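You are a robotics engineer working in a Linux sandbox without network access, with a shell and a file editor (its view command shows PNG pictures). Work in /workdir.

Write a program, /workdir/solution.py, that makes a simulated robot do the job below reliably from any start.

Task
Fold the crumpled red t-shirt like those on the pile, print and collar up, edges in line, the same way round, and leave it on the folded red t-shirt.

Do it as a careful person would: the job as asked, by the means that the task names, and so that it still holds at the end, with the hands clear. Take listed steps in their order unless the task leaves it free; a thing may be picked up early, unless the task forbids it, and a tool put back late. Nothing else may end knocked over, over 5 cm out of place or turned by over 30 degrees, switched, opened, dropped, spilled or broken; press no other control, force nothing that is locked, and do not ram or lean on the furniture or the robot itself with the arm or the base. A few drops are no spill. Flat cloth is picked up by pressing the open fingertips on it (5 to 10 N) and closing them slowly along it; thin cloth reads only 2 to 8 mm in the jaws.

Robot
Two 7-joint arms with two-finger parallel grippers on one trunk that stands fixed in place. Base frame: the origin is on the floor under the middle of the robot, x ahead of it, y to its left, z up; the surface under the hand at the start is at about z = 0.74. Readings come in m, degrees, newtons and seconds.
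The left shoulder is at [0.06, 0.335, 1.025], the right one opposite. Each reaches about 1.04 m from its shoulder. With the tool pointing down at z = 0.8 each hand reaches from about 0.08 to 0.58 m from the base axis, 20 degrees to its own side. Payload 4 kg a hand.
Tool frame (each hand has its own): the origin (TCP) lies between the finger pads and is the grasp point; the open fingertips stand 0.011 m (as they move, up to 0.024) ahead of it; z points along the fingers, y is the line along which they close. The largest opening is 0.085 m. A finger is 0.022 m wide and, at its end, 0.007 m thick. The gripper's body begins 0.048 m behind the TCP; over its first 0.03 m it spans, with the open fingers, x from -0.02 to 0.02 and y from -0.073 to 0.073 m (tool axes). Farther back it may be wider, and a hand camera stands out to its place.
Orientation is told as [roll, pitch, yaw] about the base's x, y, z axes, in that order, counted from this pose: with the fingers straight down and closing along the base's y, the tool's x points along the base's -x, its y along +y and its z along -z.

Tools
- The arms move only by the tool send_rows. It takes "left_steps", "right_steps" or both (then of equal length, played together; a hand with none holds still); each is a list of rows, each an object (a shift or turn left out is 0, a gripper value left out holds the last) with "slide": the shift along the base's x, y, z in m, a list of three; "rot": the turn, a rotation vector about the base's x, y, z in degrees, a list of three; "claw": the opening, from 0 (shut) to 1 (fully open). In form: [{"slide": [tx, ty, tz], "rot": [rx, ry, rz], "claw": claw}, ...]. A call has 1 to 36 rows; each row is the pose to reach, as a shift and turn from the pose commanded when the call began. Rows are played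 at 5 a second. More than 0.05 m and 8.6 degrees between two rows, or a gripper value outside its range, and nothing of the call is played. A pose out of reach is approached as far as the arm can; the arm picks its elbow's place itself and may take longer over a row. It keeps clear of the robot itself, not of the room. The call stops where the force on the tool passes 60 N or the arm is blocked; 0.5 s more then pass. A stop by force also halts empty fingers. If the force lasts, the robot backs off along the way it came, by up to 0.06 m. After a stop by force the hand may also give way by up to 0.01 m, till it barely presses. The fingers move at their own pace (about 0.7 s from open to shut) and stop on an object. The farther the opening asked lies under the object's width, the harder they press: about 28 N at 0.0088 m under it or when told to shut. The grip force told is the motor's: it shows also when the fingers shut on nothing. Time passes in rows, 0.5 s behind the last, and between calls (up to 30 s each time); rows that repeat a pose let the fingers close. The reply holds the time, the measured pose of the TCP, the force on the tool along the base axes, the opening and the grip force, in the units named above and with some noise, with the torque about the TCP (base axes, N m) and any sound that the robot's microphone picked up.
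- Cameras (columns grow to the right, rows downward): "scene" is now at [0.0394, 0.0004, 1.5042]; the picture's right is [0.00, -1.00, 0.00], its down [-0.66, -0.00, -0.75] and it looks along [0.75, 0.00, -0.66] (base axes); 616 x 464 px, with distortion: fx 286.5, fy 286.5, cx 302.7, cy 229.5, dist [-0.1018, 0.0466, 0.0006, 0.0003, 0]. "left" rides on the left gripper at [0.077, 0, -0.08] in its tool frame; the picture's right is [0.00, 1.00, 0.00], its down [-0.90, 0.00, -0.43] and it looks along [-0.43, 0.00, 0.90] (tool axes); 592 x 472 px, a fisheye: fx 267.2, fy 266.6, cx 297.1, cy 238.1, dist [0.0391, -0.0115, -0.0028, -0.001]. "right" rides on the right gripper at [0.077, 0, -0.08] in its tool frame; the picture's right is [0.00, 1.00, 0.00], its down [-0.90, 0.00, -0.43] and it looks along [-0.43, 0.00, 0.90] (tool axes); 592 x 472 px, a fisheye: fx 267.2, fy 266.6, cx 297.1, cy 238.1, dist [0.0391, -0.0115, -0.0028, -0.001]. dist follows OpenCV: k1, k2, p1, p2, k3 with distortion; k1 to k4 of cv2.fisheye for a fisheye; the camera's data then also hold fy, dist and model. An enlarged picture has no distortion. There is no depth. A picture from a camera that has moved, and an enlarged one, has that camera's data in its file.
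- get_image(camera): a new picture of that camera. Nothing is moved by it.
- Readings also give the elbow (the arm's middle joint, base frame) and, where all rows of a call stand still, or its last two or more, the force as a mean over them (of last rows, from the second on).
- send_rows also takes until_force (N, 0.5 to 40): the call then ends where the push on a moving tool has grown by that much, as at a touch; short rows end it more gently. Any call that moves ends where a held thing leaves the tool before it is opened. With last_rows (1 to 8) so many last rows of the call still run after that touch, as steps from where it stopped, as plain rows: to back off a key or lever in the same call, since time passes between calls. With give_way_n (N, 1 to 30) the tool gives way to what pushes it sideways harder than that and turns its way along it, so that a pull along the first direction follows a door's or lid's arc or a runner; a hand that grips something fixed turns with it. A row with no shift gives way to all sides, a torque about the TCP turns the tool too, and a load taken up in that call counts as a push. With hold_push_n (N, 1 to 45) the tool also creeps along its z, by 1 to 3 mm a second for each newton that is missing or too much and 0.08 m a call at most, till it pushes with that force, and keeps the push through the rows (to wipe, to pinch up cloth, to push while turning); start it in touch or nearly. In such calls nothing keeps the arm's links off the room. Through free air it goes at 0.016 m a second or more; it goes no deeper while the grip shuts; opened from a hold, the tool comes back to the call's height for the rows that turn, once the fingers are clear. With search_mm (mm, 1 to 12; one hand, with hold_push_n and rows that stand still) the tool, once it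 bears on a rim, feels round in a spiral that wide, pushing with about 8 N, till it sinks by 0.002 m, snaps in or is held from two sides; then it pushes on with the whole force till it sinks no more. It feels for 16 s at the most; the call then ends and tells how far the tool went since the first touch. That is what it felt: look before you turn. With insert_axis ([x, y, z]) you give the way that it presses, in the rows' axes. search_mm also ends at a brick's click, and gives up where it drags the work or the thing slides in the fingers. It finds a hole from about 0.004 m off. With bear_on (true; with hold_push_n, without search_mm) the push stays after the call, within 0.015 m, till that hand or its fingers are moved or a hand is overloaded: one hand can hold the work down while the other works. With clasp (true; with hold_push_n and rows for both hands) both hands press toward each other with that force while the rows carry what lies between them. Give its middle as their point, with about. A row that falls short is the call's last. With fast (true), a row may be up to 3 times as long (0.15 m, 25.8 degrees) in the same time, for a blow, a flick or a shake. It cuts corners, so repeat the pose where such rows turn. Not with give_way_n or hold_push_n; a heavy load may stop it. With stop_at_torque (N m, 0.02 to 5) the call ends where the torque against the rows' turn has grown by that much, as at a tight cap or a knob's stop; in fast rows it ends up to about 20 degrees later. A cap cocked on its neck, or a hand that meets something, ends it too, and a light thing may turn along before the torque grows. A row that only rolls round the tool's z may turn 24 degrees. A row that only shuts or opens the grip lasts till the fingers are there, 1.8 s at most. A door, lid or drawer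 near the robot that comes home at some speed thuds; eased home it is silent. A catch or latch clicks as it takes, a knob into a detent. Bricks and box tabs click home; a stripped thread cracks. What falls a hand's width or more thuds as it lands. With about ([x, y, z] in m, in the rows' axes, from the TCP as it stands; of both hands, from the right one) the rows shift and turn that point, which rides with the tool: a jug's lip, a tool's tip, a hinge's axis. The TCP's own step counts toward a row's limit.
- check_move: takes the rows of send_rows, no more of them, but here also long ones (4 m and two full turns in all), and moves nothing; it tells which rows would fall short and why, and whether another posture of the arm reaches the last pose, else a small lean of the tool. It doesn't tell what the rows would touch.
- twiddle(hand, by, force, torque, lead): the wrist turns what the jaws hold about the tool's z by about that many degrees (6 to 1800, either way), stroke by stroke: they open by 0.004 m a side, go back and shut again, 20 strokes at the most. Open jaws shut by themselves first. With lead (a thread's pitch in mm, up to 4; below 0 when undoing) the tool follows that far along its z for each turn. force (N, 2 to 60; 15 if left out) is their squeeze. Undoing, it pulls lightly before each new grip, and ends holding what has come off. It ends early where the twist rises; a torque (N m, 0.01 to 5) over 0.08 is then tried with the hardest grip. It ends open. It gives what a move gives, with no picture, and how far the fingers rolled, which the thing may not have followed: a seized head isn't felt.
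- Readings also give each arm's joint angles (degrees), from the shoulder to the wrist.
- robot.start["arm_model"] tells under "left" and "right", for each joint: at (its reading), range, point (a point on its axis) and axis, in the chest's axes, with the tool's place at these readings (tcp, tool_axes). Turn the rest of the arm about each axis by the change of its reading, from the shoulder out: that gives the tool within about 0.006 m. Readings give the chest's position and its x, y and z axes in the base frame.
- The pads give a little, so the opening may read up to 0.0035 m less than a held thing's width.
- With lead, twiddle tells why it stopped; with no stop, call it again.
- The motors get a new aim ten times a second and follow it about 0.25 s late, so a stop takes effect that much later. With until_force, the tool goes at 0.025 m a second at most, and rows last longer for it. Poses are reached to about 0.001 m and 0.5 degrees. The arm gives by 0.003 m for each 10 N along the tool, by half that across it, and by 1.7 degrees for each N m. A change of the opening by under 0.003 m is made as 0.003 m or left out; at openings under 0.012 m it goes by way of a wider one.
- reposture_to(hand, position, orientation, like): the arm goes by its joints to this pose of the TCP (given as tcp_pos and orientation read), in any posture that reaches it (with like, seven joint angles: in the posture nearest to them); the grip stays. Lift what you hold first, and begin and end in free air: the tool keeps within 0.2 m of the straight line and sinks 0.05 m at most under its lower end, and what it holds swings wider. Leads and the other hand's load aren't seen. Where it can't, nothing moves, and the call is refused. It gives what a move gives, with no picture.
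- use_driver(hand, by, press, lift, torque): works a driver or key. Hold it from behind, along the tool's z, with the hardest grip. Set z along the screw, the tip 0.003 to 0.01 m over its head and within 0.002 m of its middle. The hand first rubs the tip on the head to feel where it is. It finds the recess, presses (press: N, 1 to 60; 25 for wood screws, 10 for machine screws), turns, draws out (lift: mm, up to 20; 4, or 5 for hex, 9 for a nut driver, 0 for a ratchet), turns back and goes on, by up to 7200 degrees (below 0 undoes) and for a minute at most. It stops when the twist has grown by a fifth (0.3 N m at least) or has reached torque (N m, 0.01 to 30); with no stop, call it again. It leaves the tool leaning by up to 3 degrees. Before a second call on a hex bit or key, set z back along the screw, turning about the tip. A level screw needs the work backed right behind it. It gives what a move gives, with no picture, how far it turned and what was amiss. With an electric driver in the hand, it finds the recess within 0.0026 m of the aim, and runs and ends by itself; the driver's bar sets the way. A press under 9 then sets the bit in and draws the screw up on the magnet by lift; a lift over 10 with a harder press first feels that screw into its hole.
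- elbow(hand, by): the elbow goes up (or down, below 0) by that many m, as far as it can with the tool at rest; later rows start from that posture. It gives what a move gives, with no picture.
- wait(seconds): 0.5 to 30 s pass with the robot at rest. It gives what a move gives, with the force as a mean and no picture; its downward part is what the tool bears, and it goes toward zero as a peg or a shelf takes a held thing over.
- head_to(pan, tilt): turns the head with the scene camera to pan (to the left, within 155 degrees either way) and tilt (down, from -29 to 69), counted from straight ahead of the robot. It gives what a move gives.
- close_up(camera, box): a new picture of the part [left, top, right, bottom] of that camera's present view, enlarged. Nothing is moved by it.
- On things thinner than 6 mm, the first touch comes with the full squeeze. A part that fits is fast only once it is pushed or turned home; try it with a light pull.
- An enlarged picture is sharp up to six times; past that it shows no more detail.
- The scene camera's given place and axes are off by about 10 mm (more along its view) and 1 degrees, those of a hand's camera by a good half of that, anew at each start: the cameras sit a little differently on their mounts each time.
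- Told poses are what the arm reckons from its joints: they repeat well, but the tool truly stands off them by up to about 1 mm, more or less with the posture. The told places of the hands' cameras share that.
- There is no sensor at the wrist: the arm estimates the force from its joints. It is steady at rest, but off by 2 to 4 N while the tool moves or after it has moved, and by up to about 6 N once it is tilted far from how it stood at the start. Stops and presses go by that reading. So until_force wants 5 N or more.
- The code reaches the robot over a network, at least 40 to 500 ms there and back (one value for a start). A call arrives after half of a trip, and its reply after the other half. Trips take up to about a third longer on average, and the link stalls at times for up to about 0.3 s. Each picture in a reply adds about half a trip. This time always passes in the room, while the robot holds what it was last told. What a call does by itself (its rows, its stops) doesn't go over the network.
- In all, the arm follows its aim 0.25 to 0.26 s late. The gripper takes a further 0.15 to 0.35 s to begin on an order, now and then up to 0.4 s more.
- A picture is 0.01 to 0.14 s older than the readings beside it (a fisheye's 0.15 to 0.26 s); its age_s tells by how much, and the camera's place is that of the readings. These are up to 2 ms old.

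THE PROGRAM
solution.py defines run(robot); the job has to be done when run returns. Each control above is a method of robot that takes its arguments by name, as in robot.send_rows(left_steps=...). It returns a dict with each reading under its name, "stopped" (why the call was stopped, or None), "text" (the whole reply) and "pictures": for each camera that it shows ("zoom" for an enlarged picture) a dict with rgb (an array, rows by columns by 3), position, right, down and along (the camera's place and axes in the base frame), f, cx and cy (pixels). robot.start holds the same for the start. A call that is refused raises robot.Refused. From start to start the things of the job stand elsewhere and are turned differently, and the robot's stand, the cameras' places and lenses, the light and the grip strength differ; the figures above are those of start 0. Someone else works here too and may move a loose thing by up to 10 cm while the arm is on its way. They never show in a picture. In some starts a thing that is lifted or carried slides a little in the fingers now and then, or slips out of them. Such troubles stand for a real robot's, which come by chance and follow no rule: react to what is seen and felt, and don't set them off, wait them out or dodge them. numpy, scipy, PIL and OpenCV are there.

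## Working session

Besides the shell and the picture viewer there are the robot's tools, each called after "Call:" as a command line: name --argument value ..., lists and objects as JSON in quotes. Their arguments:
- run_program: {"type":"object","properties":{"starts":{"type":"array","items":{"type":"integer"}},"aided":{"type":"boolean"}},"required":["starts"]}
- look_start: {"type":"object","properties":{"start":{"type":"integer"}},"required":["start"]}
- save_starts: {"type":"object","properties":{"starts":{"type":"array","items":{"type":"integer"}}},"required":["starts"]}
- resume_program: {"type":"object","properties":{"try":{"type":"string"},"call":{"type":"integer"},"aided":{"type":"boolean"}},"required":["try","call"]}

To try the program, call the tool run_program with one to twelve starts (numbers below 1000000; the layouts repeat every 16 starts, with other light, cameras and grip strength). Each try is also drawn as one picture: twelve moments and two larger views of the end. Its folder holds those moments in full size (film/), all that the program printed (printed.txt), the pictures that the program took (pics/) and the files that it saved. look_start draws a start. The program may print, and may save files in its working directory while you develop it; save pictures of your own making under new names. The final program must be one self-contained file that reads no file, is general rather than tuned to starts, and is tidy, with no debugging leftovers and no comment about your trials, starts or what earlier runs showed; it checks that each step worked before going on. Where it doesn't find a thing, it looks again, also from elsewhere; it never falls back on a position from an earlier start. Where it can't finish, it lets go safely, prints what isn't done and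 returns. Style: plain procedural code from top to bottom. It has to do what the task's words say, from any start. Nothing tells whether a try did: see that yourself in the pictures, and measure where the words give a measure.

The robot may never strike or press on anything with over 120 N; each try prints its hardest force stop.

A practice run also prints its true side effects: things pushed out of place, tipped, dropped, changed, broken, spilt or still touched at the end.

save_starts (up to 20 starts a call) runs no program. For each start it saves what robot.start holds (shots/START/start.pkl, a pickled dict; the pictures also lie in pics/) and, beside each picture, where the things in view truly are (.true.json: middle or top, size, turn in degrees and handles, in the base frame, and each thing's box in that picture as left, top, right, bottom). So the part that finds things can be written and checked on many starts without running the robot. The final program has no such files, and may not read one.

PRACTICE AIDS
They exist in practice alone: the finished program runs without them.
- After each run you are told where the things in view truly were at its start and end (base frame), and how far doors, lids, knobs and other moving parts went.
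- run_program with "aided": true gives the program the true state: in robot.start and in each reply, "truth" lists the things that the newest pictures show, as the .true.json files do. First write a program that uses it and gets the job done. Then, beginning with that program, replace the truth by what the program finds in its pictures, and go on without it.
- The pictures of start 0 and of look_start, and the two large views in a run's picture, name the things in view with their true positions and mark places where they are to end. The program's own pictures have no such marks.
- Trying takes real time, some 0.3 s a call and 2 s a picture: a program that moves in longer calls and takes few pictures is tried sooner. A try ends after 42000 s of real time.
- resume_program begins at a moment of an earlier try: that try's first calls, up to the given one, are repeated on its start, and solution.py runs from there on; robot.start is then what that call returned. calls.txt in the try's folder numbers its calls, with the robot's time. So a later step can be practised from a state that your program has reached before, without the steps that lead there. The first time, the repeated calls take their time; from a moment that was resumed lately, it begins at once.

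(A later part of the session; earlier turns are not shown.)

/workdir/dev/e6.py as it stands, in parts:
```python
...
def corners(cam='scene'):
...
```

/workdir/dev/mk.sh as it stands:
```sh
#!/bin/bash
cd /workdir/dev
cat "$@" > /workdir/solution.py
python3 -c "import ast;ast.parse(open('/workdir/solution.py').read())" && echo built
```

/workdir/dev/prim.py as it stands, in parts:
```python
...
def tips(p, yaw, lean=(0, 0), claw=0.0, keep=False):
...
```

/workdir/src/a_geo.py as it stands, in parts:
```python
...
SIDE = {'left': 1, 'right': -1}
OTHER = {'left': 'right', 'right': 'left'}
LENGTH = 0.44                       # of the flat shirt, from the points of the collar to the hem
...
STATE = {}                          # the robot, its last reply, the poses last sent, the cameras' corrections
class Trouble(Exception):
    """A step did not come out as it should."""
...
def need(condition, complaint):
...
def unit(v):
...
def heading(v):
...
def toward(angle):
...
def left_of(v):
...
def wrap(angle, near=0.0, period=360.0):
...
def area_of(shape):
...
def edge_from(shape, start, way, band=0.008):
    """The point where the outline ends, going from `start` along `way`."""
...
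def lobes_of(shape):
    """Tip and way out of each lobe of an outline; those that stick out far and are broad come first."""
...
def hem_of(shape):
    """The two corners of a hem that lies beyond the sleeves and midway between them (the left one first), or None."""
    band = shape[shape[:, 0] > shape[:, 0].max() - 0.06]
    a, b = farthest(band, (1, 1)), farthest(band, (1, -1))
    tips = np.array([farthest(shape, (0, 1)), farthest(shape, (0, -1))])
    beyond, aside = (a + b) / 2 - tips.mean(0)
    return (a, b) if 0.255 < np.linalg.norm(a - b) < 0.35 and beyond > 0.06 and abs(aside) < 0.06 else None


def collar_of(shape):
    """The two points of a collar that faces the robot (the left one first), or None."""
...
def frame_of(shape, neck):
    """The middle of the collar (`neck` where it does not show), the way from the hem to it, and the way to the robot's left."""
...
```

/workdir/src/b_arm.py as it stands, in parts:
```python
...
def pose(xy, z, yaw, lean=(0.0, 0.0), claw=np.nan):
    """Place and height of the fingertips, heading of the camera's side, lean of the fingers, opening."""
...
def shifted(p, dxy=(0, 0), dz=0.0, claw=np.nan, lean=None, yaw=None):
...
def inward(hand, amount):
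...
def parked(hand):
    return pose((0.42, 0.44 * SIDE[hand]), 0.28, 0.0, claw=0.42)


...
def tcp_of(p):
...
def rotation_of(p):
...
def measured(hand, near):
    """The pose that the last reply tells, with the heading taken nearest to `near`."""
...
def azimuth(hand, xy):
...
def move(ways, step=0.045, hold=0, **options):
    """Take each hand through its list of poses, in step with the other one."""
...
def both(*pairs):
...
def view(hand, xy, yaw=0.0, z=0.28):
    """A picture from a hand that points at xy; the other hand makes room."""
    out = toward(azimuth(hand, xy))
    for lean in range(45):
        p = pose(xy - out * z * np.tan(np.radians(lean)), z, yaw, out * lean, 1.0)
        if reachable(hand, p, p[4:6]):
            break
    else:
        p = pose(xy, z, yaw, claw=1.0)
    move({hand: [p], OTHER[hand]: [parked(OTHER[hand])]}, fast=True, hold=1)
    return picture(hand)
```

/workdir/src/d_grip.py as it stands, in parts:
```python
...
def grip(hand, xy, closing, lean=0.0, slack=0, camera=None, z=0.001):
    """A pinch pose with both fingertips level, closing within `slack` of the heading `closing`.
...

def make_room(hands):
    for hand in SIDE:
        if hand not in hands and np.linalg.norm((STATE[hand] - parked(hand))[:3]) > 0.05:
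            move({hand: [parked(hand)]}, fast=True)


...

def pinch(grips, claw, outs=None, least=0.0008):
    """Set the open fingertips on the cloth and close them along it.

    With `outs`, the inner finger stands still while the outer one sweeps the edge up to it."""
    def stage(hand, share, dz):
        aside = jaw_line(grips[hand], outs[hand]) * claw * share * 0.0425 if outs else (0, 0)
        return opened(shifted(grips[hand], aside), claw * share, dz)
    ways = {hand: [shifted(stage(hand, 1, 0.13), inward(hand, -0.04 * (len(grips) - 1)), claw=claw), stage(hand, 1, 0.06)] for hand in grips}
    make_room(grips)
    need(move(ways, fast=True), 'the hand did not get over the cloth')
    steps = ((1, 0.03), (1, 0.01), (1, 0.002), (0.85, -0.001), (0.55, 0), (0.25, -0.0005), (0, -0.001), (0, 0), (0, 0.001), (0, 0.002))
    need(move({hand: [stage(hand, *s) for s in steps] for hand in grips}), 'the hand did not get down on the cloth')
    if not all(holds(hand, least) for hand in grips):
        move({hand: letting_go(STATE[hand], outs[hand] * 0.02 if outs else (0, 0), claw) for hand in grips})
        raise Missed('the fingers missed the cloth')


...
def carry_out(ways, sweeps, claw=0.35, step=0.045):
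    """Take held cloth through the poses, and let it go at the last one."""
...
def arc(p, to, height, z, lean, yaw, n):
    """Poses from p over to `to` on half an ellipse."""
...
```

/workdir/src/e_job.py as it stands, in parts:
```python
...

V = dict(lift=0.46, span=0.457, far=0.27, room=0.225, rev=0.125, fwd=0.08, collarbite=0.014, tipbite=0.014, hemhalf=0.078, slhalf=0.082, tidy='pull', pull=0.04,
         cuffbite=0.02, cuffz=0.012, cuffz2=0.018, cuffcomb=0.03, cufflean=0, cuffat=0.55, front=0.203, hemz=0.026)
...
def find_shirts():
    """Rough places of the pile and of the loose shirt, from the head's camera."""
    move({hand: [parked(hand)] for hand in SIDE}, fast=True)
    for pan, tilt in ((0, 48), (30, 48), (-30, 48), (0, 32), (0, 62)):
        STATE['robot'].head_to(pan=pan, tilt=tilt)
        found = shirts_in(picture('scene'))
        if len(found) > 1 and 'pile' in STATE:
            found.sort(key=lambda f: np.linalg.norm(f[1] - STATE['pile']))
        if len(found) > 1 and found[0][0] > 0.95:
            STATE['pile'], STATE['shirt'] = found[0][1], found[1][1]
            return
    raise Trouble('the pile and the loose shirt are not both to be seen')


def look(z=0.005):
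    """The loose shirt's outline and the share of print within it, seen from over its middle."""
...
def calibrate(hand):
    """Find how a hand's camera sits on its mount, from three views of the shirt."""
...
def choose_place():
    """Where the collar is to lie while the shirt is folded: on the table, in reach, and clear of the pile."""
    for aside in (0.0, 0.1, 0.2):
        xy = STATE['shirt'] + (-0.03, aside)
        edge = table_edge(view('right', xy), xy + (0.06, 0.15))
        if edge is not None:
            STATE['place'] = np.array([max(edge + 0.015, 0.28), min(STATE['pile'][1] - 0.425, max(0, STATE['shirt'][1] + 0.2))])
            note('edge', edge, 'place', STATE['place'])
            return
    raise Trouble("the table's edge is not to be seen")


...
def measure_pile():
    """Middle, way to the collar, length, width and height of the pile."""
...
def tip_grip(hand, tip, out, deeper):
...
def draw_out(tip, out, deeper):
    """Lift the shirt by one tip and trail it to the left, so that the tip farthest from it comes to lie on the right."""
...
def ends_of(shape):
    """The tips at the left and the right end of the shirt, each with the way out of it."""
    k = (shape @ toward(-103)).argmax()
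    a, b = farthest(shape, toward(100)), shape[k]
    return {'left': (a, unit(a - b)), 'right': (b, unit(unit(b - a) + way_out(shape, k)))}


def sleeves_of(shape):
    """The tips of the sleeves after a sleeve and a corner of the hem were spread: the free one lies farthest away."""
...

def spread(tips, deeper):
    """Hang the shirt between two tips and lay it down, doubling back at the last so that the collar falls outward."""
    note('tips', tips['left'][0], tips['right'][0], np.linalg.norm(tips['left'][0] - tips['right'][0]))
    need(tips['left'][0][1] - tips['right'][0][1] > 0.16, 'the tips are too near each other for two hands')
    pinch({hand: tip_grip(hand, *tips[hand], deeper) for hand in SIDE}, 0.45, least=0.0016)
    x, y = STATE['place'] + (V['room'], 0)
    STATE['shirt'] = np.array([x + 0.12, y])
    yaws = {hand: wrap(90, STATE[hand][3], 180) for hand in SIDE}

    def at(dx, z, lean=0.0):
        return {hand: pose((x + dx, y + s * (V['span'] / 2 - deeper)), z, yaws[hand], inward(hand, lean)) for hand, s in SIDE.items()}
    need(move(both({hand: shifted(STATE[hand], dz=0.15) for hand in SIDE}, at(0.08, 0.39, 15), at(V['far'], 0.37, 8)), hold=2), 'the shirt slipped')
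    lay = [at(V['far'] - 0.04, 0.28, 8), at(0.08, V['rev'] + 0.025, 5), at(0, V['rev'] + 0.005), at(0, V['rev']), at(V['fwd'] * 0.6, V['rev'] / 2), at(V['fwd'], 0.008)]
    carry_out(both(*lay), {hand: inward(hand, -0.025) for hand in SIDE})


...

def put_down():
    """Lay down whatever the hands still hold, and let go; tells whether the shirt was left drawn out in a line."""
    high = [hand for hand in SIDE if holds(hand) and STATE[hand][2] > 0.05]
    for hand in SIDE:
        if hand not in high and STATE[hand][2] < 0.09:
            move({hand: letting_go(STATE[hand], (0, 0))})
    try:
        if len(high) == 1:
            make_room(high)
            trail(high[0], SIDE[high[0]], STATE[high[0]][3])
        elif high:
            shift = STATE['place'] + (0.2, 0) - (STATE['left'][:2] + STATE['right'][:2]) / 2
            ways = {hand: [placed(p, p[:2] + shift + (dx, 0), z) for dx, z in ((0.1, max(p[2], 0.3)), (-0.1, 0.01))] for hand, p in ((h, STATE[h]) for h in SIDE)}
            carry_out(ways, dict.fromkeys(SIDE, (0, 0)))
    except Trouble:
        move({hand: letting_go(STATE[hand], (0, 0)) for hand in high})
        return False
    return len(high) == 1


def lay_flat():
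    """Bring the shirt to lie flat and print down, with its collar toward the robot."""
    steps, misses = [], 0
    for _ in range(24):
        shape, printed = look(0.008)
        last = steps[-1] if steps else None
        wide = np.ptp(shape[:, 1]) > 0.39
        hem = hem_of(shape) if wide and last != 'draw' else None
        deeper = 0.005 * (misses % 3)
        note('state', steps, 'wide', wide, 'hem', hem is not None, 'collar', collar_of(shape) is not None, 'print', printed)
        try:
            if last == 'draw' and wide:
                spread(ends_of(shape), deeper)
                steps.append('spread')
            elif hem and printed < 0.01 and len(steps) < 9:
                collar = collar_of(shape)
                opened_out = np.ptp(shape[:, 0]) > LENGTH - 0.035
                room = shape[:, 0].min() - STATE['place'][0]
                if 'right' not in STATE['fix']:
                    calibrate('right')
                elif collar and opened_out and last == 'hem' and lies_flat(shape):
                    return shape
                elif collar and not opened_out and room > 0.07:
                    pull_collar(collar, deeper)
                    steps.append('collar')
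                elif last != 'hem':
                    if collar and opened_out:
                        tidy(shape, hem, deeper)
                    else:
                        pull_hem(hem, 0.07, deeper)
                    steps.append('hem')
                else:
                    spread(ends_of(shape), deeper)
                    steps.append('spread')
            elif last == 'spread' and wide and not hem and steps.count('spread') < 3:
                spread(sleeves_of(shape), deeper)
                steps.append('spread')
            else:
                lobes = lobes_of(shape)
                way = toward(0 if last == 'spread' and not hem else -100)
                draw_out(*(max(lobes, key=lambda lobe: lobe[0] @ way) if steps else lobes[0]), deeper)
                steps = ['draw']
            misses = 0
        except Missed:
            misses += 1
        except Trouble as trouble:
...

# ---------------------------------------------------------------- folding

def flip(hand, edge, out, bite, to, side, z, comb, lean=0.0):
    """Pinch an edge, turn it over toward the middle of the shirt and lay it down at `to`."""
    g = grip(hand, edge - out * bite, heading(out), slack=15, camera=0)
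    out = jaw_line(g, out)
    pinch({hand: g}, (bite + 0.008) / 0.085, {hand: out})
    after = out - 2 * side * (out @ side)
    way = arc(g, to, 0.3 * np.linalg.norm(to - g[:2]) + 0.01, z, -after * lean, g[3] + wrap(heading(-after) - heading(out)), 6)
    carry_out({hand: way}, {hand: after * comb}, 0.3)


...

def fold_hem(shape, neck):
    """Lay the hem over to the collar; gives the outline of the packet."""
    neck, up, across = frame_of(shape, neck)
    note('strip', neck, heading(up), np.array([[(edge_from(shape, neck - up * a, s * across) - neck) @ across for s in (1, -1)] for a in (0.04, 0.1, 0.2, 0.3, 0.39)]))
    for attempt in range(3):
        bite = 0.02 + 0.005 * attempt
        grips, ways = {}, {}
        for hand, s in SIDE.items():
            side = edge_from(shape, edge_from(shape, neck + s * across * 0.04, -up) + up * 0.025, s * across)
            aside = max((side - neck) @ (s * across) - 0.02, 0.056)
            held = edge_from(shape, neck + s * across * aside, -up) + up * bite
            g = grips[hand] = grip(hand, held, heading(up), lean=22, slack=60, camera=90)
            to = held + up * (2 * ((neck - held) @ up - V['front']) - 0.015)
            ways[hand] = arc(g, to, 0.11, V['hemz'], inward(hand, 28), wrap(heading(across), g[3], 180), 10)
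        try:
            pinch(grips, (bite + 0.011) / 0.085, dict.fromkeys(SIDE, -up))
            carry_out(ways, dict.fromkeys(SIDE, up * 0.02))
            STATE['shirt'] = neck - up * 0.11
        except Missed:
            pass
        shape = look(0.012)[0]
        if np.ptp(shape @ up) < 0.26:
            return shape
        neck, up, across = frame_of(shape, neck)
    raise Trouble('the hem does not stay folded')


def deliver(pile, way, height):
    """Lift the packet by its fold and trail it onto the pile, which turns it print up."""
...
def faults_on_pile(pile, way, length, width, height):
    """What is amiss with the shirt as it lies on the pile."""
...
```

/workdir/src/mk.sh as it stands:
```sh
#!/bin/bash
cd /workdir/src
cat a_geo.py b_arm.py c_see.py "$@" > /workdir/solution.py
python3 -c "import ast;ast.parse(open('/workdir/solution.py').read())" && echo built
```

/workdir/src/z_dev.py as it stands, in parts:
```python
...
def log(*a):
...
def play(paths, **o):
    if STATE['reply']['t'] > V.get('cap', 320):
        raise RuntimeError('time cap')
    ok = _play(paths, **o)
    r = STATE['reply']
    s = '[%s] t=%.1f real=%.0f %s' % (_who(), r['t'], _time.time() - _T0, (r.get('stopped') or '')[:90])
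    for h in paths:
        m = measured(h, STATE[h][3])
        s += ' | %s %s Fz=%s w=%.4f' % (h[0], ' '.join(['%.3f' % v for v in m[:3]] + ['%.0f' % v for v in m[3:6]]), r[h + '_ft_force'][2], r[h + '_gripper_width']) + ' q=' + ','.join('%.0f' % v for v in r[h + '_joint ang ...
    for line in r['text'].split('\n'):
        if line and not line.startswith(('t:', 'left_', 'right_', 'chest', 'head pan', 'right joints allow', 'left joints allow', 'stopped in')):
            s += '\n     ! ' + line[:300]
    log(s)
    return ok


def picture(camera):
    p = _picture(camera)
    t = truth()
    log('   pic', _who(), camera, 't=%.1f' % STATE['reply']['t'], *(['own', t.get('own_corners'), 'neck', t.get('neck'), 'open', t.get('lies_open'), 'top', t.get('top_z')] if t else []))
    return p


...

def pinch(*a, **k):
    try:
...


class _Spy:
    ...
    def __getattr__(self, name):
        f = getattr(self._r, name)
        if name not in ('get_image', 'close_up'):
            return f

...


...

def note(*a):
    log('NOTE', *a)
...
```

View /tmp/m.png

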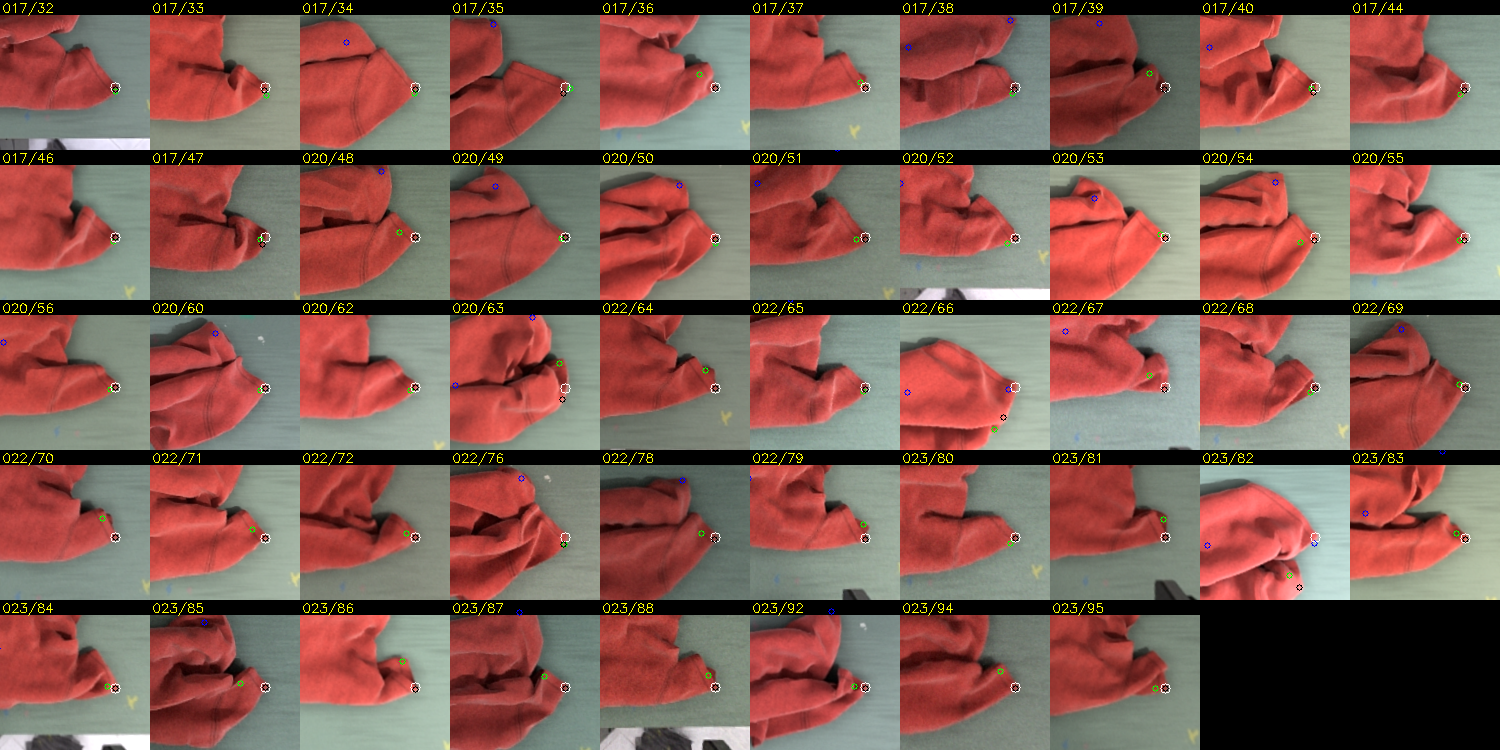

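```bash
cd /workdir/src; cp d_grip.py ../dev/d_grip_023.py; python3 - <<'EOF'
import re
s=open('e_job.py').read()
a=s.index("V = dict("); b=s.index("def note")
s=s[:a]+'''V = dict(lift=0.46, span=0.45, tipbite=0.016, hemhalf=0.074, hemat=0.03, hemlong=0.006, slhalf=0.083, slat=0.15, arc=0.3,
         cuffbite=0.02, cuffz=0.012, cuffz2=0.018, cuffcomb=0.03, front=0.203, hemz=0.026, hembite=0.026, peel=0)


'''+s[b:]
s=s.replace("    move({hand: [parked(hand)] for hand in SIDE}, fast=True)\n    for pan","    make_room([])\n    for pan")
s=s.replace("max(edge + 0.015, 0.28)","max(edge + 0.015, 0.35)")
s=s.replace("toward(-103)","toward(-112)")
a=s.index("def spread("); b=s.index("def put_down")
s=s[:a]+'''def abreast(dx, z, half, lean):
    """Poses for both hands, dx beyond the collar's place and `half` to either side of it, closing along x."""
    return {hand: pose(STATE['place'] + (dx, s * half), z, wrap(90, STATE[hand][3], 180), inward(hand, lean)) for hand, s in SIDE.items()}


def spread(tips, deeper):
    """Hang the shirt between two tips and trail it down toward the robot; between the sleeves, this lays the hem out."""
    note('tips', tips['left'][0], tips['right'][0], np.linalg.norm(tips['left'][0] - tips['right'][0]))
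    need(tips['left'][0][1] - tips['right'][0][1] > 0.16, 'the tips are too near each other for two hands')
    pinch({hand: tip_grip(hand, *tips[hand], deeper) for hand in SIDE}, 0.45, least=0.0016)
    STATE['shirt'] = STATE['place'] + (0.2, 0)
    half = V['span'] / 2 - deeper
    lift = {hand: shifted(STATE[hand], dz=0.15) for hand in SIDE}
    need(move(both(lift, abreast(0.22, 0.39, half, 15), abreast(0.39, 0.37, half, 10)), hold=2), 'the shirt slipped')
    lay = [abreast(dx, z, half, lean) for dx, z, lean in ((0.35, 0.29, 10), (0.15, 0.11, 5), (0.035, 0.008, 0))]
    carry_out(both(*lay), {hand: inward(hand, -0.025) for hand in SIDE})


def hang(corners, deeper):
    """Hang the shirt from the corners of its hem, so that all folds drop out, and trail it down away from the robot."""
    note('hem', *corners)
    across = unit(corners[0] - corners[1])
    out, bite = -left_of(across), 0.02 + deeper
    grips = {hand: grip(hand, c - s * across * 0.015 - out * bite, heading(out), slack=45, camera=90) for (hand, s), c in zip(SIDE.items(), corners)}
    pinch(grips, (bite + 0.011) / 0.085, dict.fromkeys(SIDE, out), 0.0016)
    STATE['shirt'] = STATE['place'] + (LENGTH / 2, 0)
    lift = {hand: shifted(g, (-0.04, 0), 0.12) for hand, g in grips.items()}
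    over = abreast(0.0, 0.3, 0.141, 20) if V['peel'] else abreast(0.15, 0.44, 0.141, 20)
    need(move(both(lift, over, abreast(-0.05, 0.47, 0.141, 20)), hold=3), 'the shirt slipped')
    lay = [abreast(dx, z, 0.141, lean) for dx, z, lean in ((-0.015, 0.43, 20), (0.1, 0.345, 20), (0.3, 0.13, 15), (0.39, 0.035, 15), (LENGTH - bite, 0.007, 15))]
    carry_out(both(*lay), {hand: np.array([0.022, s * 0.006]) for hand, s in SIDE.items()})


def lies_flat(shape):
    """Whether the collar shows, the body has its full size and the sleeves stand out from it."""
    if collar_of(shape) is None:
        return False
    neck, up, across = frame_of(shape, None)
    lengths = [(neck - edge_from(shape, neck + across * a, -up)) @ up for a in (0.125, 0, -0.125)]
    widths = [(edge_from(shape, neck - up * d, across) - edge_from(shape, neck - up * d, -across)) @ across for d in (0.25, 0.32, 0.39)]
    sleeves = [((shape - neck) @ (s * across)).max() for s in (1, -1)]
    note('flat', neck, heading(up), np.array(lengths), np.array(widths), np.array(sleeves), 'area', area_of(shape))
    return min(lengths) > LENGTH - 0.035 and lengths[1] > LENGTH - 0.022 and min(widths) > 0.285 and min(sleeves) > 0.172


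'''+s[b:]
a=s.index("def lay_flat("); b=s.index("# ---------------------------------------------------------------- folding")
s=s[:a]+'''def lay_flat():
    """Bring the shirt to lie flat and print down, with its collar toward the robot."""
    steps, misses = [], 0
    for _ in range(30):
        shape, printed = look(0.008)
        last = steps[-1] if steps else None
        wide = np.ptp(shape[:, 1]) > 0.37
        hem = hem_of(shape) if last != 'draw' else None
        print_up = last == 'hang' and printed > 0.02
        deeper = 0.005 * (misses % 3)
        note('state', steps, 'wide', wide, 'hem', hem is not None, 'collar', collar_of(shape) is not None, 'print', printed)
        try:
            if hem and last == 'hang' and not print_up and lies_flat(shape):
                return shape
            if last == 'draw' and wide:
                spread(ends_of(shape), deeper)
                steps.append('spread')
            elif hem and not print_up and steps.count('hang') < 3:
                hang(hem, deeper)
                steps.append('hang')
            elif last == 'spread' and wide and steps.count('spread') < 3:
                spread(sleeves_of(shape), deeper)
                steps.append('spread')
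            else:
                lobes = lobes_of(shape)
                way = toward(-100 if print_up else 0 if last == 'spread' else 100)
                draw_out(*(max(lobes, key=lambda lobe: lobe[0] @ way) if steps else lobes[0]), deeper)
                steps = ['draw']
            misses = 0
        except Missed:
            misses += 1
        except Trouble as trouble:
            print('trying again:', trouble)
            steps = ['draw'] if put_down() else ['drop']
    raise Trouble('the shirt would not lie flat')


'''+s[b:]
a=s.index("def flip("); b=s.index("def fold_hem")
s=s[:a]+'''def flip(hand, edge, out, bite, to, z, comb):
    """Pinch an edge, turn it over toward the middle of the shirt and lay it down at `to`."""
    g = grip(hand, edge - out * bite, heading(out), slack=15, camera=0)
    pinch({hand: g}, (bite + 0.008) / 0.085, {hand: out})
    way = arc(g, to, V['arc'] * np.linalg.norm(to - g[:2]) + 0.01, z, np.zeros(2), wrap(heading(out) + 90, g[3], 180), 6)
    carry_out({hand: way}, {hand: -out * comb}, 0.3)


def fold_sides(neck):
    """Fold in the sides at the hem, then at the sleeves; gives the outline of the strip and the middle of its collar."""
    shape = look()[0]
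    neck, up, across = frame_of(shape, neck)
    for part, hand in (('hem', 'right'), ('hem', 'left'), ('sleeve', 'right'), ('sleeve', 'left')):
        side = SIDE[hand] * across
        for attempt in range(4):
            level = edge_from(shape, neck + side * 0.05, -up) + up * V['hemat'] if part == 'hem' else neck - up * V['slat']
            edge = edge_from(shape, level, side)
            if (edge - neck) @ side < 0.115:
                break
            need(attempt < 3, 'a side of the shirt does not stay folded')
            bite = V['cuffbite'] + 0.005 * attempt
            below, aside = (neck - edge) @ up + V['hemlong'] * (part == 'hem'), (edge - neck) @ side - bite
            note('flip', part, hand, below, aside)
            half, z, comb = (V['hemhalf'], 0.008, 0.025) if part == 'hem' else (V['slhalf'], V['cuffz'] if hand == 'right' else V['cuffz2'], V['cuffcomb'])
            try:
                flip(hand, edge, side, bite, neck - up * below + side * (2 * half - aside), z, comb)
            except Missed:
                pass
            shape = look()[0]
            neck = np.mean(collar_of(shape) or [neck], 0)
    return shape, neck


'''+s[b:]
s=s.replace("bite = 0.02 + 0.005 * attempt\n        grips, ways","bite = V['hembite'] + 0.005 * attempt\n        grips, ways")
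s=s.replace("    move({hand: [parked(hand)] for hand in SIDE}, fast=True)\n    print(","    make_room([])\n    print(")
open('e_job.py','w').write(s)

s=open('d_grip.py').read()
a=s.index("def make_room("); b=s.index("def pinch(")
s=s[:a]+s[b:]
s=s.replace("stage(hand, 1, 0.13), inward(hand, -0.04 * (len(grips) - 1)), claw=claw), stage(hand, 1, 0.06)]","stage(hand, 1, 0.14), inward(hand, -0.04 * (len(grips) - 1)), claw=claw), stage(hand, 1, 0.08)]")
s=s.replace("need(move(ways, fast=True), 'the hand did not get over the cloth')","need(move(ways, fast=True) or move(ways), 'the hand did not get over the cloth')")
s=s.replace("((1, 0.03), (1, 0.01), (1, 0.002)","((1, 0.04), (1, 0.012), (1, 0.002)")
open('d_grip.py','w').write(s)

s=open('b_arm.py').read()
s=s.replace("pose((0.42, 0.44 * SIDE[hand]), 0.28","pose((0.46, 0.45 * SIDE[hand]), 0.28")
s=s.replace('''def picture(camera):''','''def raise_elbow(hand):
    """Bring an arm that has wound itself up back to the plain posture, elbow on top; the tool keeps its pose."""
    p, q = STATE[hand], STATE['reply'][hand + '_joint angles']
    if q[1] < 0 or not -75 < q[2] < 45:
        like = [-SIDE[hand] * azimuth(hand, p), abs(q[1]), 0.0, q[3], 0.0, abs(q[5]), SIDE[hand] * (azimuth(hand, p) - p[3])]
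        try:
            STATE['reply'] = STATE['robot'].reposture_to(hand=hand, position=tcp_of(p).tolist(), like=np.array(like).tolist(),
                                                         orientation=rotation_of(p).as_euler('xyz', degrees=True).tolist())
            STATE[hand] = measured(hand, p[3])
        except STATE['robot'].Refused:
            pass


def make_room(hands):
    """Park the hands that are not among these."""
    idle = [hand for hand in SIDE if hand not in hands and np.linalg.norm((STATE[hand] - parked(hand))[:3]) > 0.02]
    if idle:
        move({hand: [parked(hand)] for hand in idle}, fast=True)
    for hand in idle:
        raise_elbow(hand)


def picture(camera):''')
s=s.replace('''fast=True, hold=1)
    return picture(hand)''','''fast=True, hold=1)
    pic = picture(hand)
    for arm in SIDE:
        raise_elbow(arm)
    return pic''')
open('b_arm.py','w').write(s)

s=open('a_geo.py').read()
s=re.sub(r"CUFF = .*\n","",s)
s=s.replace("abs(aside) < 0.06 else","abs(aside) < 0.08 else")
open('a_geo.py','w').write(s)

s=open('z_dev.py').read()
s=s.replace("""    if STATE['reply']['t'] > V.get('cap', 320):""","""    if STATE['reply']['t'] > V.get('cap', 330) or _time.time() - _T0 > 3600:""")
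s=s.replace("""        if name not in ('get_image', 'close_up'):""","""        if name == 'reposture_to':
            def h(**k):
                try:
                    r = f(**k)
                except Exception as e:
                    log('REPOSTURE refused', str(e)[:200])
                    raise
                log('REPOSTURE', k['hand'], 't=%.1f' % r['t'], np.round(STATE['reply'][k['hand'] + '_joint angles']), np.round(r[k['hand'] + '_joint angles']), r.get('stopped'))
                return r
            return h
        if name not in ('get_image', 'close_up'):""")
open('z_dev.py','w').write(s)
EOF
cat > x_e.py <<'EOF'


def run(robot):
    STATE.update(robot=robot, reply=robot.start, fix={}, place=np.array([0.34, -0.085]), shirt=np.array([0.56, -0.09]), pile=np.array([0.516, 0.32]))
    for hand, s in SIDE.items():
        STATE[hand] = measured(hand, 0)
    neck = np.mean(collar_of(look()[0]), 0)
    calibrate('left')
    calibrate('right')
    fold_hem(*fold_sides(neck))
    pile, way, length, width, height = measure_pile()
    deliver(pile, way, height)
    faults_on_pile(pile, way, length, width, height)
EOF
./mk.sh d_grip.py e_job.py x_e.py z_dev.py; tail -3 ../runs/025_start82/calls.txt
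```

```text
built
31 101.1 s send_rows
32 104.7 s send_rows
33 104.8 s get_image
```

Call:
resume_program --try "025_start82" --call 32 --aided true

```text
start 82: the program ran to its end; ended at 227 s after 58 calls; force stops 0; side effects: none; picture: runs/026_start82/film.png
truly, at the start (base frame, m): red pile top [0.516, 0.32, 0.794], turned -90.0 degrees; red t-shirt middle [0.543, -0.339, 0.766], its own corners (two of the hem, then the upper outer ends) [[0.545, -0.358, 0.741], [0.583, -0.303, 0.741], [0.606, -0.268, 0.745], [0.505, -0.43, 0.741]], the middle of its top edge [0.648, -0.29, 0.741], 24% lying open; folded red t-shirt middle [0.511, 0.315, 0.783], turned -89.0 degrees; folded red t-shirt middle [0.521, 0.319, 0.762], turned -91.0 degrees; shirt board middle [0.516, 0.32, 0.746], turned -90.0 degrees
truly, at the end (base frame, m): red pile top [0.516, 0.32, 0.794], turned -90.0 degrees; red t-shirt middle [0.511, 0.311, 0.808], its own corners (two of the hem, then the upper outer ends) [[0.613, 0.329, 0.802], [0.602, 0.278, 0.805], [0.536, 0.286, 0.809], [0.513, 0.388, 0.795]], the middle of its top edge [0.625, 0.304, 0.795], 26% lying open; folded red t-shirt middle [0.511, 0.315, 0.783], turned -89.0 degrees; folded red t-shirt middle [0.521, 0.319, 0.762], turned -91.0 degrees; shirt board middle [0.516, 0.32, 0.746], turned -90.0 degrees
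```

```bash
cd /workdir/dev; grep -E "NOTE|TROUBLE|REPOST|!|Error" ../runs/026_start82/log.txt | cut -c1-220; python3 vw.py 026 82 0.5 400 3 -6 -5 -4 -3 -1 l-1
```

```text
REPOSTURE right t=109.6 [46.0, 43.0, 53.0, 54.0, -33.0, 95.0, -6.0] [26.0, 38.0, 4.0, 52.0, -2.0, 90.0, -23.0] None
REPOSTURE left t=118.5 [59.0, 49.0, 52.0, 42.0, -40.0, 89.0, -28.0] [45.0, 45.0, 4.0, 39.0, -4.0, 84.0, -42.0] None
NOTE fix left [-2.487, 6.407, -3.703, -3.571, 3.424, -1.749]
NOTE fix right [-2.917, -0.372, 12.992, 6.728, 1.952, -13.258]
NOTE flip hem right 0.4 0.13
NOTE flip hem left 0.404 0.14
REPOSTURE right t=146.0 [20.0, 19.0, 50.0, 90.0, -15.0, 78.0, 32.0] [-18.0, 16.0, -1.0, 88.0, 0.0, 76.0, 17.0] None
NOTE flip sleeve right 0.15 0.157
NOTE flip sleeve left 0.15 0.129
NOTE strip [0.364, -0.074] 176.85 [[0.083, -0.076], [0.091, -0.076], [0.09, -0.079], [0.083, -0.078], [0.067, -0.071]]
NOTE pile [0.512, 0.316] 2.252 0.222 0.181 0.047 0.032
NOTE packet [0.464, -0.069] 176.607 0.201 0.186
NOTE final [0.009, -0.006, -0.002, 0.009] print 0.231
```

View /tmp/m.png

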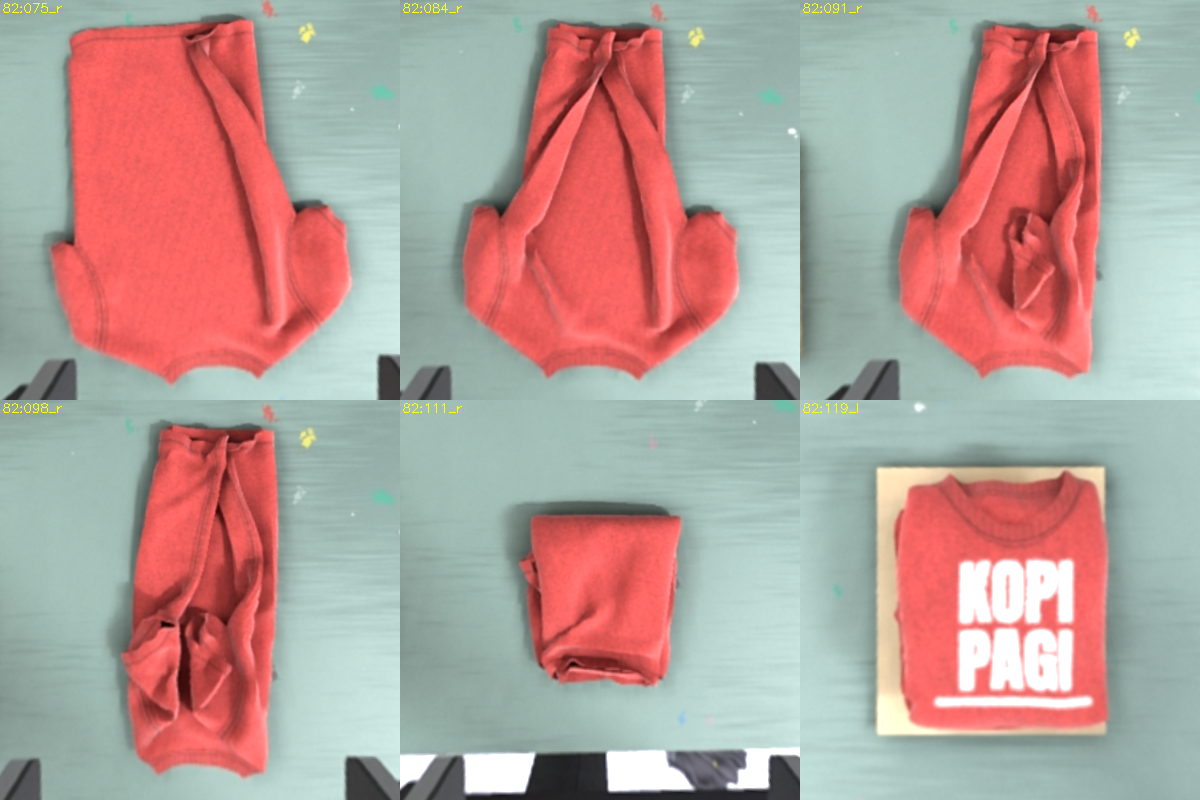

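```bash
cd /workdir/runs; for d in 023_start81 023_start84 023_start85 023_start88 023_start94 023_start95 026_start82; do echo -n "$d strip/packet/final top: "; grep "^   pic" $d/log.txt | grep -E "fold_sides|fold_hem|faults" | tail -3 | awk '{printf "%s ", $NF}'; echo; done; ls 026_start82 026_start82/film; cat ../shots/2/pics/000_scene.true.json | head -c 1500
```

```text
023_start81 strip/packet/final top: 0.782 0.784 0.832 
023_start84 strip/packet/final top: 0.777 0.782 0.827 
023_start85 strip/packet/final top: 0.778 0.79 0.832 
023_start88 strip/packet/final top: 0.785 0.78 0.829 
023_start94 strip/packet/final top: 0.779 0.79 0.829 
023_start95 strip/packet/final top: 0.793 0.786 0.828 
026_start82 strip/packet/final top: 0.784 0.787 0.827 
026_start82:
calls.txt
film
film.png
log.txt
pics
printed.txt
solution.py

026_start82/film:
00_80s.png
01_94s.png
02_101s.png
03_113s.png
04_125s.png
05_134s.png
06_151s.png
07_159s.png
08_180s.png
09_201s.png
10_213s.png
11_227s.png
{"time_s": 0.0, "things": [{"name": "red pile", "top": [0.516, 0.32, 0.794], "size": [0.18, 0.22], "yaw": -90.0}, {"name": "red t-shirt", "centre": [0.544, -0.339, 0.766], "corners": [[0.446, -0.315, 0.771], [0.503, -0.467, 0.747], [0.657, -0.324, 0.748], [0.529, -0.223, 0.745]], "top_z": 0.813, "own_corners": [[0.545, -0.358, 0.741], [0.583, -0.303, 0.741], [0.606, -0.268, 0.745], [0.505, -0.43, 0.741]], "lies_open": 0.24, "neck": [0.648, -0.29, 0.741], "box": [369, 204, 441, 255]}, {"name": "folded red t-shirt", "centre": [0.511, 0.316, 0.783], "size": [0.189, 0.229, 0.021], "yaw": -89.0, "tilt": 0, "foot_top_z": [0.773, 0.794], "box": [180, 204, 242, 260]}, {"name": "folded red t-shirt", "centre": [0.521, 0.32, 0.762], "size": [0.189, 0.229, 0.021], "yaw": -91.0, "tilt": 0, "foot_top_z": [0.75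, 0.774], "box": [180, 213, 243, 261]}, {"name": "shirt board", "centre": [0.516, 0.32, 0.746], "size": [0.23, 0.27, 0.012], "yaw": -90.0, "tilt": 0, "foot_top_z": [0.74, 0.752], "box": [169, 204, 252, 272]}]}
```

View /workdir/runs/026_start82/film.png

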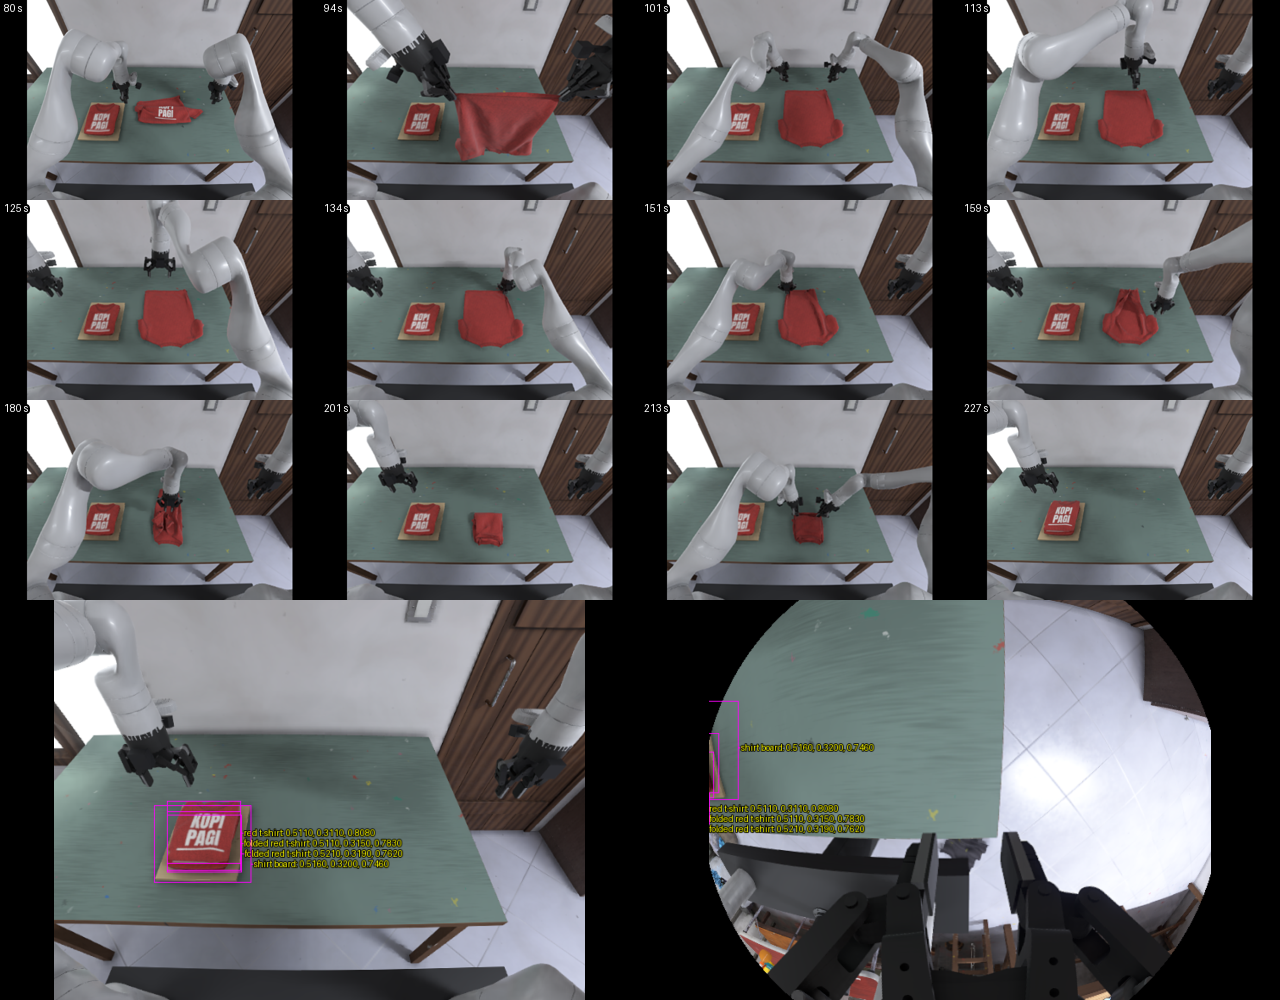

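```bash
cd /workdir/src; python3 - <<'EOF'
s=open('d_grip.py').read()
s=s.replace("def pinch(grips, claw, outs=None, least=0.0008):","def pinch(grips, claw, outs=(), least=0.0008):")
s=s.replace("claw * share * 0.0425 if outs else (0, 0)","claw * share * 0.0425 if hand in outs else (0, 0)")
s=s.replace("outs[hand] * 0.02 if outs else (0, 0)","outs[hand] * 0.02 if hand in outs else (0, 0)")
open('d_grip.py','w').write(s)
EOF
cat > x_e.py <<'EOF'


def fold_side(hand, shape, neck, up, side, bite=0.02):
    corner = edge_from(shape, edge_from(shape, neck + side * 0.05, -up) + up * 0.03, side)
    cuff = edge_from(shape, neck - up * 0.14, side)
    grips = {hand: grip(hand, corner - side * bite, heading(side), slack=15, camera=0),
             OTHER[hand]: grip(OTHER[hand], cuff - side * 0.014, heading(up), lean=35, slack=15, camera=heading(side))}
    pinch(grips, 0.35, {hand: side})
    ways = {}
    for h, g in grips.items():
        half, z = (0.076, 0.008) if h == hand else (0.08, 0.012 if hand == 'right' else 0.016)
        to = g[:2] - side * 2 * ((g[:2] - neck) @ side - half)
        ways[h] = arc(g, to, 0.3 * np.linalg.norm(to - g[:2]) + 0.01, z, g[4:6] * (h != hand) * 0.7, g[3], 6)
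    carry_out(ways, dict.fromkeys(SIDE, -side * 0.025), 0.3)


def run(robot):
    STATE.update(robot=robot, reply=robot.start, fix={}, place=np.array([0.34, -0.085]), shirt=np.array([0.56, -0.09]), pile=np.array([0.516, 0.32]))
    for hand, s in SIDE.items():
        STATE[hand] = measured(hand, 0)
    STATE['fix'] = dict(left=np.array([-2.487, 6.407, -3.703, -3.571, 3.424, -1.749]) / 1000, right=np.array([-2.917, -0.372, 12.992, 6.728, 1.952, -13.258]) / 1000)
    shape = look()[0]
    neck, up, across = frame_of(shape, None)
    for hand in ('right', 'left'):
        fold_side(hand, shape, neck, up, SIDE[hand] * across)
        shape = look()[0]
        neck = np.mean(collar_of(shape) or [neck], 0)
EOF
./mk.sh d_grip.py e_job.py x_e.py z_dev.py
```

```text
built
```

Call:
resume_program --try "025_start82" --call 32 --aided true

```text
start 82: the program ran to its end; ended at 137 s after 13 calls; force stops 0; side effects: none; picture: runs/027_start82/film.png
truly, at the start (base frame, m): red pile top [0.516, 0.32, 0.794], turned -90.0 degrees; red t-shirt middle [0.543, -0.339, 0.766], its own corners (two of the hem, then the upper outer ends) [[0.545, -0.358, 0.741], [0.583, -0.303, 0.741], [0.606, -0.268, 0.745], [0.505, -0.43, 0.741]], the middle of its top edge [0.648, -0.29, 0.741], 24% lying open; folded red t-shirt middle [0.511, 0.315, 0.783], turned -89.0 degrees; folded red t-shirt middle [0.521, 0.319, 0.762], turned -91.0 degrees; shirt board middle [0.516, 0.32, 0.746], turned -90.0 degrees
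truly, at the end (base frame, m): red pile top [0.516, 0.32, 0.794], turned -90.0 degrees; red t-shirt middle [0.552, -0.081, 0.752], its own corners (two of the hem, then the upper outer ends) [[0.762, -0.07, 0.756], [0.749, -0.089, 0.765], [0.509, -0.077, 0.749], [0.492, -0.067, 0.776]], the middle of its top edge [0.354, -0.082, 0.744], 35% lying open; folded red t-shirt middle [0.511, 0.315, 0.783], turned -89.0 degrees; folded red t-shirt middle [0.521, 0.319, 0.762], turned -91.0 degrees; shirt board middle [0.516, 0.32, 0.746], turned -90.0 degrees
```

```bash
cd /workdir/dev; sed -e 's/Fz=[-0-9.]* //g' -e 's/own.*top/top/' ../runs/027_start82/log.txt | cut -c1-220; python3 vw.py 027 82 0.5 400 4 f7 -2 f9 -1
```

```text
[view<look] t=106.5 real=3  | r 0.580 -0.089 0.280 -0 0 -0 w=0.0851 q=46,43,53,54,-33,95,-6 | l 0.459 0.450 0.280 0 -0 -0 w=0.0352 q=-9,16,11,89,-3,76,20
   pic view<look right t=106.5 top 0.769
REPOSTURE right t=109.6 [46.0, 43.0, 53.0, 54.0, -33.0, 95.0, -6.0] [26.0, 38.0, 3.0, 52.0, -2.0, 90.0, -24.0] None
[pinch<pinch<fold_side] t=112.7 real=10  | r 0.745 -0.221 0.081 1 2 0 w=0.0304 q=10,62,4,39,-3,76,-6 | l 0.491 -0.273 0.087 -89 0 -34 w=0.0291 q=33,56,-23,70,-10,33,54
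[pinch<pinch<fold_side] t=116.1 real=91  | r 0.744 -0.206 0.003 1 2 0 w=0.0032 q=11,67,3,43,-3,67,-8 | l 0.491 -0.272 0.010 -89 0 -34 w=0.0040 q=32,63,-24,71,-9,26,57
[carry_out<fold_side] t=121.8 real=244  | r 0.742 -0.071 0.100 1 8 4 w=0.0253 q=22,61,4,40,-4,70,-18 | l 0.485 -0.025 0.104 -89 0 -24 w=0.0253 q=11,39,-26,96,-7,36,65
[view<look] t=123.8 real=246  | r 0.582 -0.091 0.279 0 0 0 w=0.0851 q=26,38,4,53,-2,89,-23 | l 0.459 0.450 0.280 -0 -0 -0 w=0.0360 q=-11,15,8,89,-2,76,20
   pic view<look right t=123.8 top 0.787
[pinch<pinch<fold_side] t=126.2 real=249  | l 0.744 0.068 0.084 1 10 0 w=0.0301 q=24,62,6,41,-2,68,-23 | r 0.485 0.089 0.086 91 -1 34 w=0.0291 q=-4,58,-59,95,35,30,34
[pinch<pinch<fold_side] t=129.5 real=332  | l 0.742 0.054 0.005 1 10 -0 w=0.0035 q=25,68,6,43,-2,60,-24 | r 0.486 0.088 0.010 91 -1 34 w=0.0045 q=-1,64,-51,97,39,21,34
[carry_out<fold_side] t=133.9 real=504  | l 0.745 -0.073 0.101 1 17 -11 w=0.0256 q=31,62,4,40,-4,58,-30 | r 0.489 -0.108 0.108 91 -1 24 w=0.0253 q=-26,51,-64,102,32,44,46
[view<look] t=137.2 real=515  | r 0.583 -0.019 0.280 0 0 0 w=0.0851 q=33,44,6,40,-4,95,-28 | l 0.461 0.450 0.280 0 0 -0 w=0.0355 q=-12,16,6,88,-2,76,19
   pic view<look right t=137.2 top 0.809
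```

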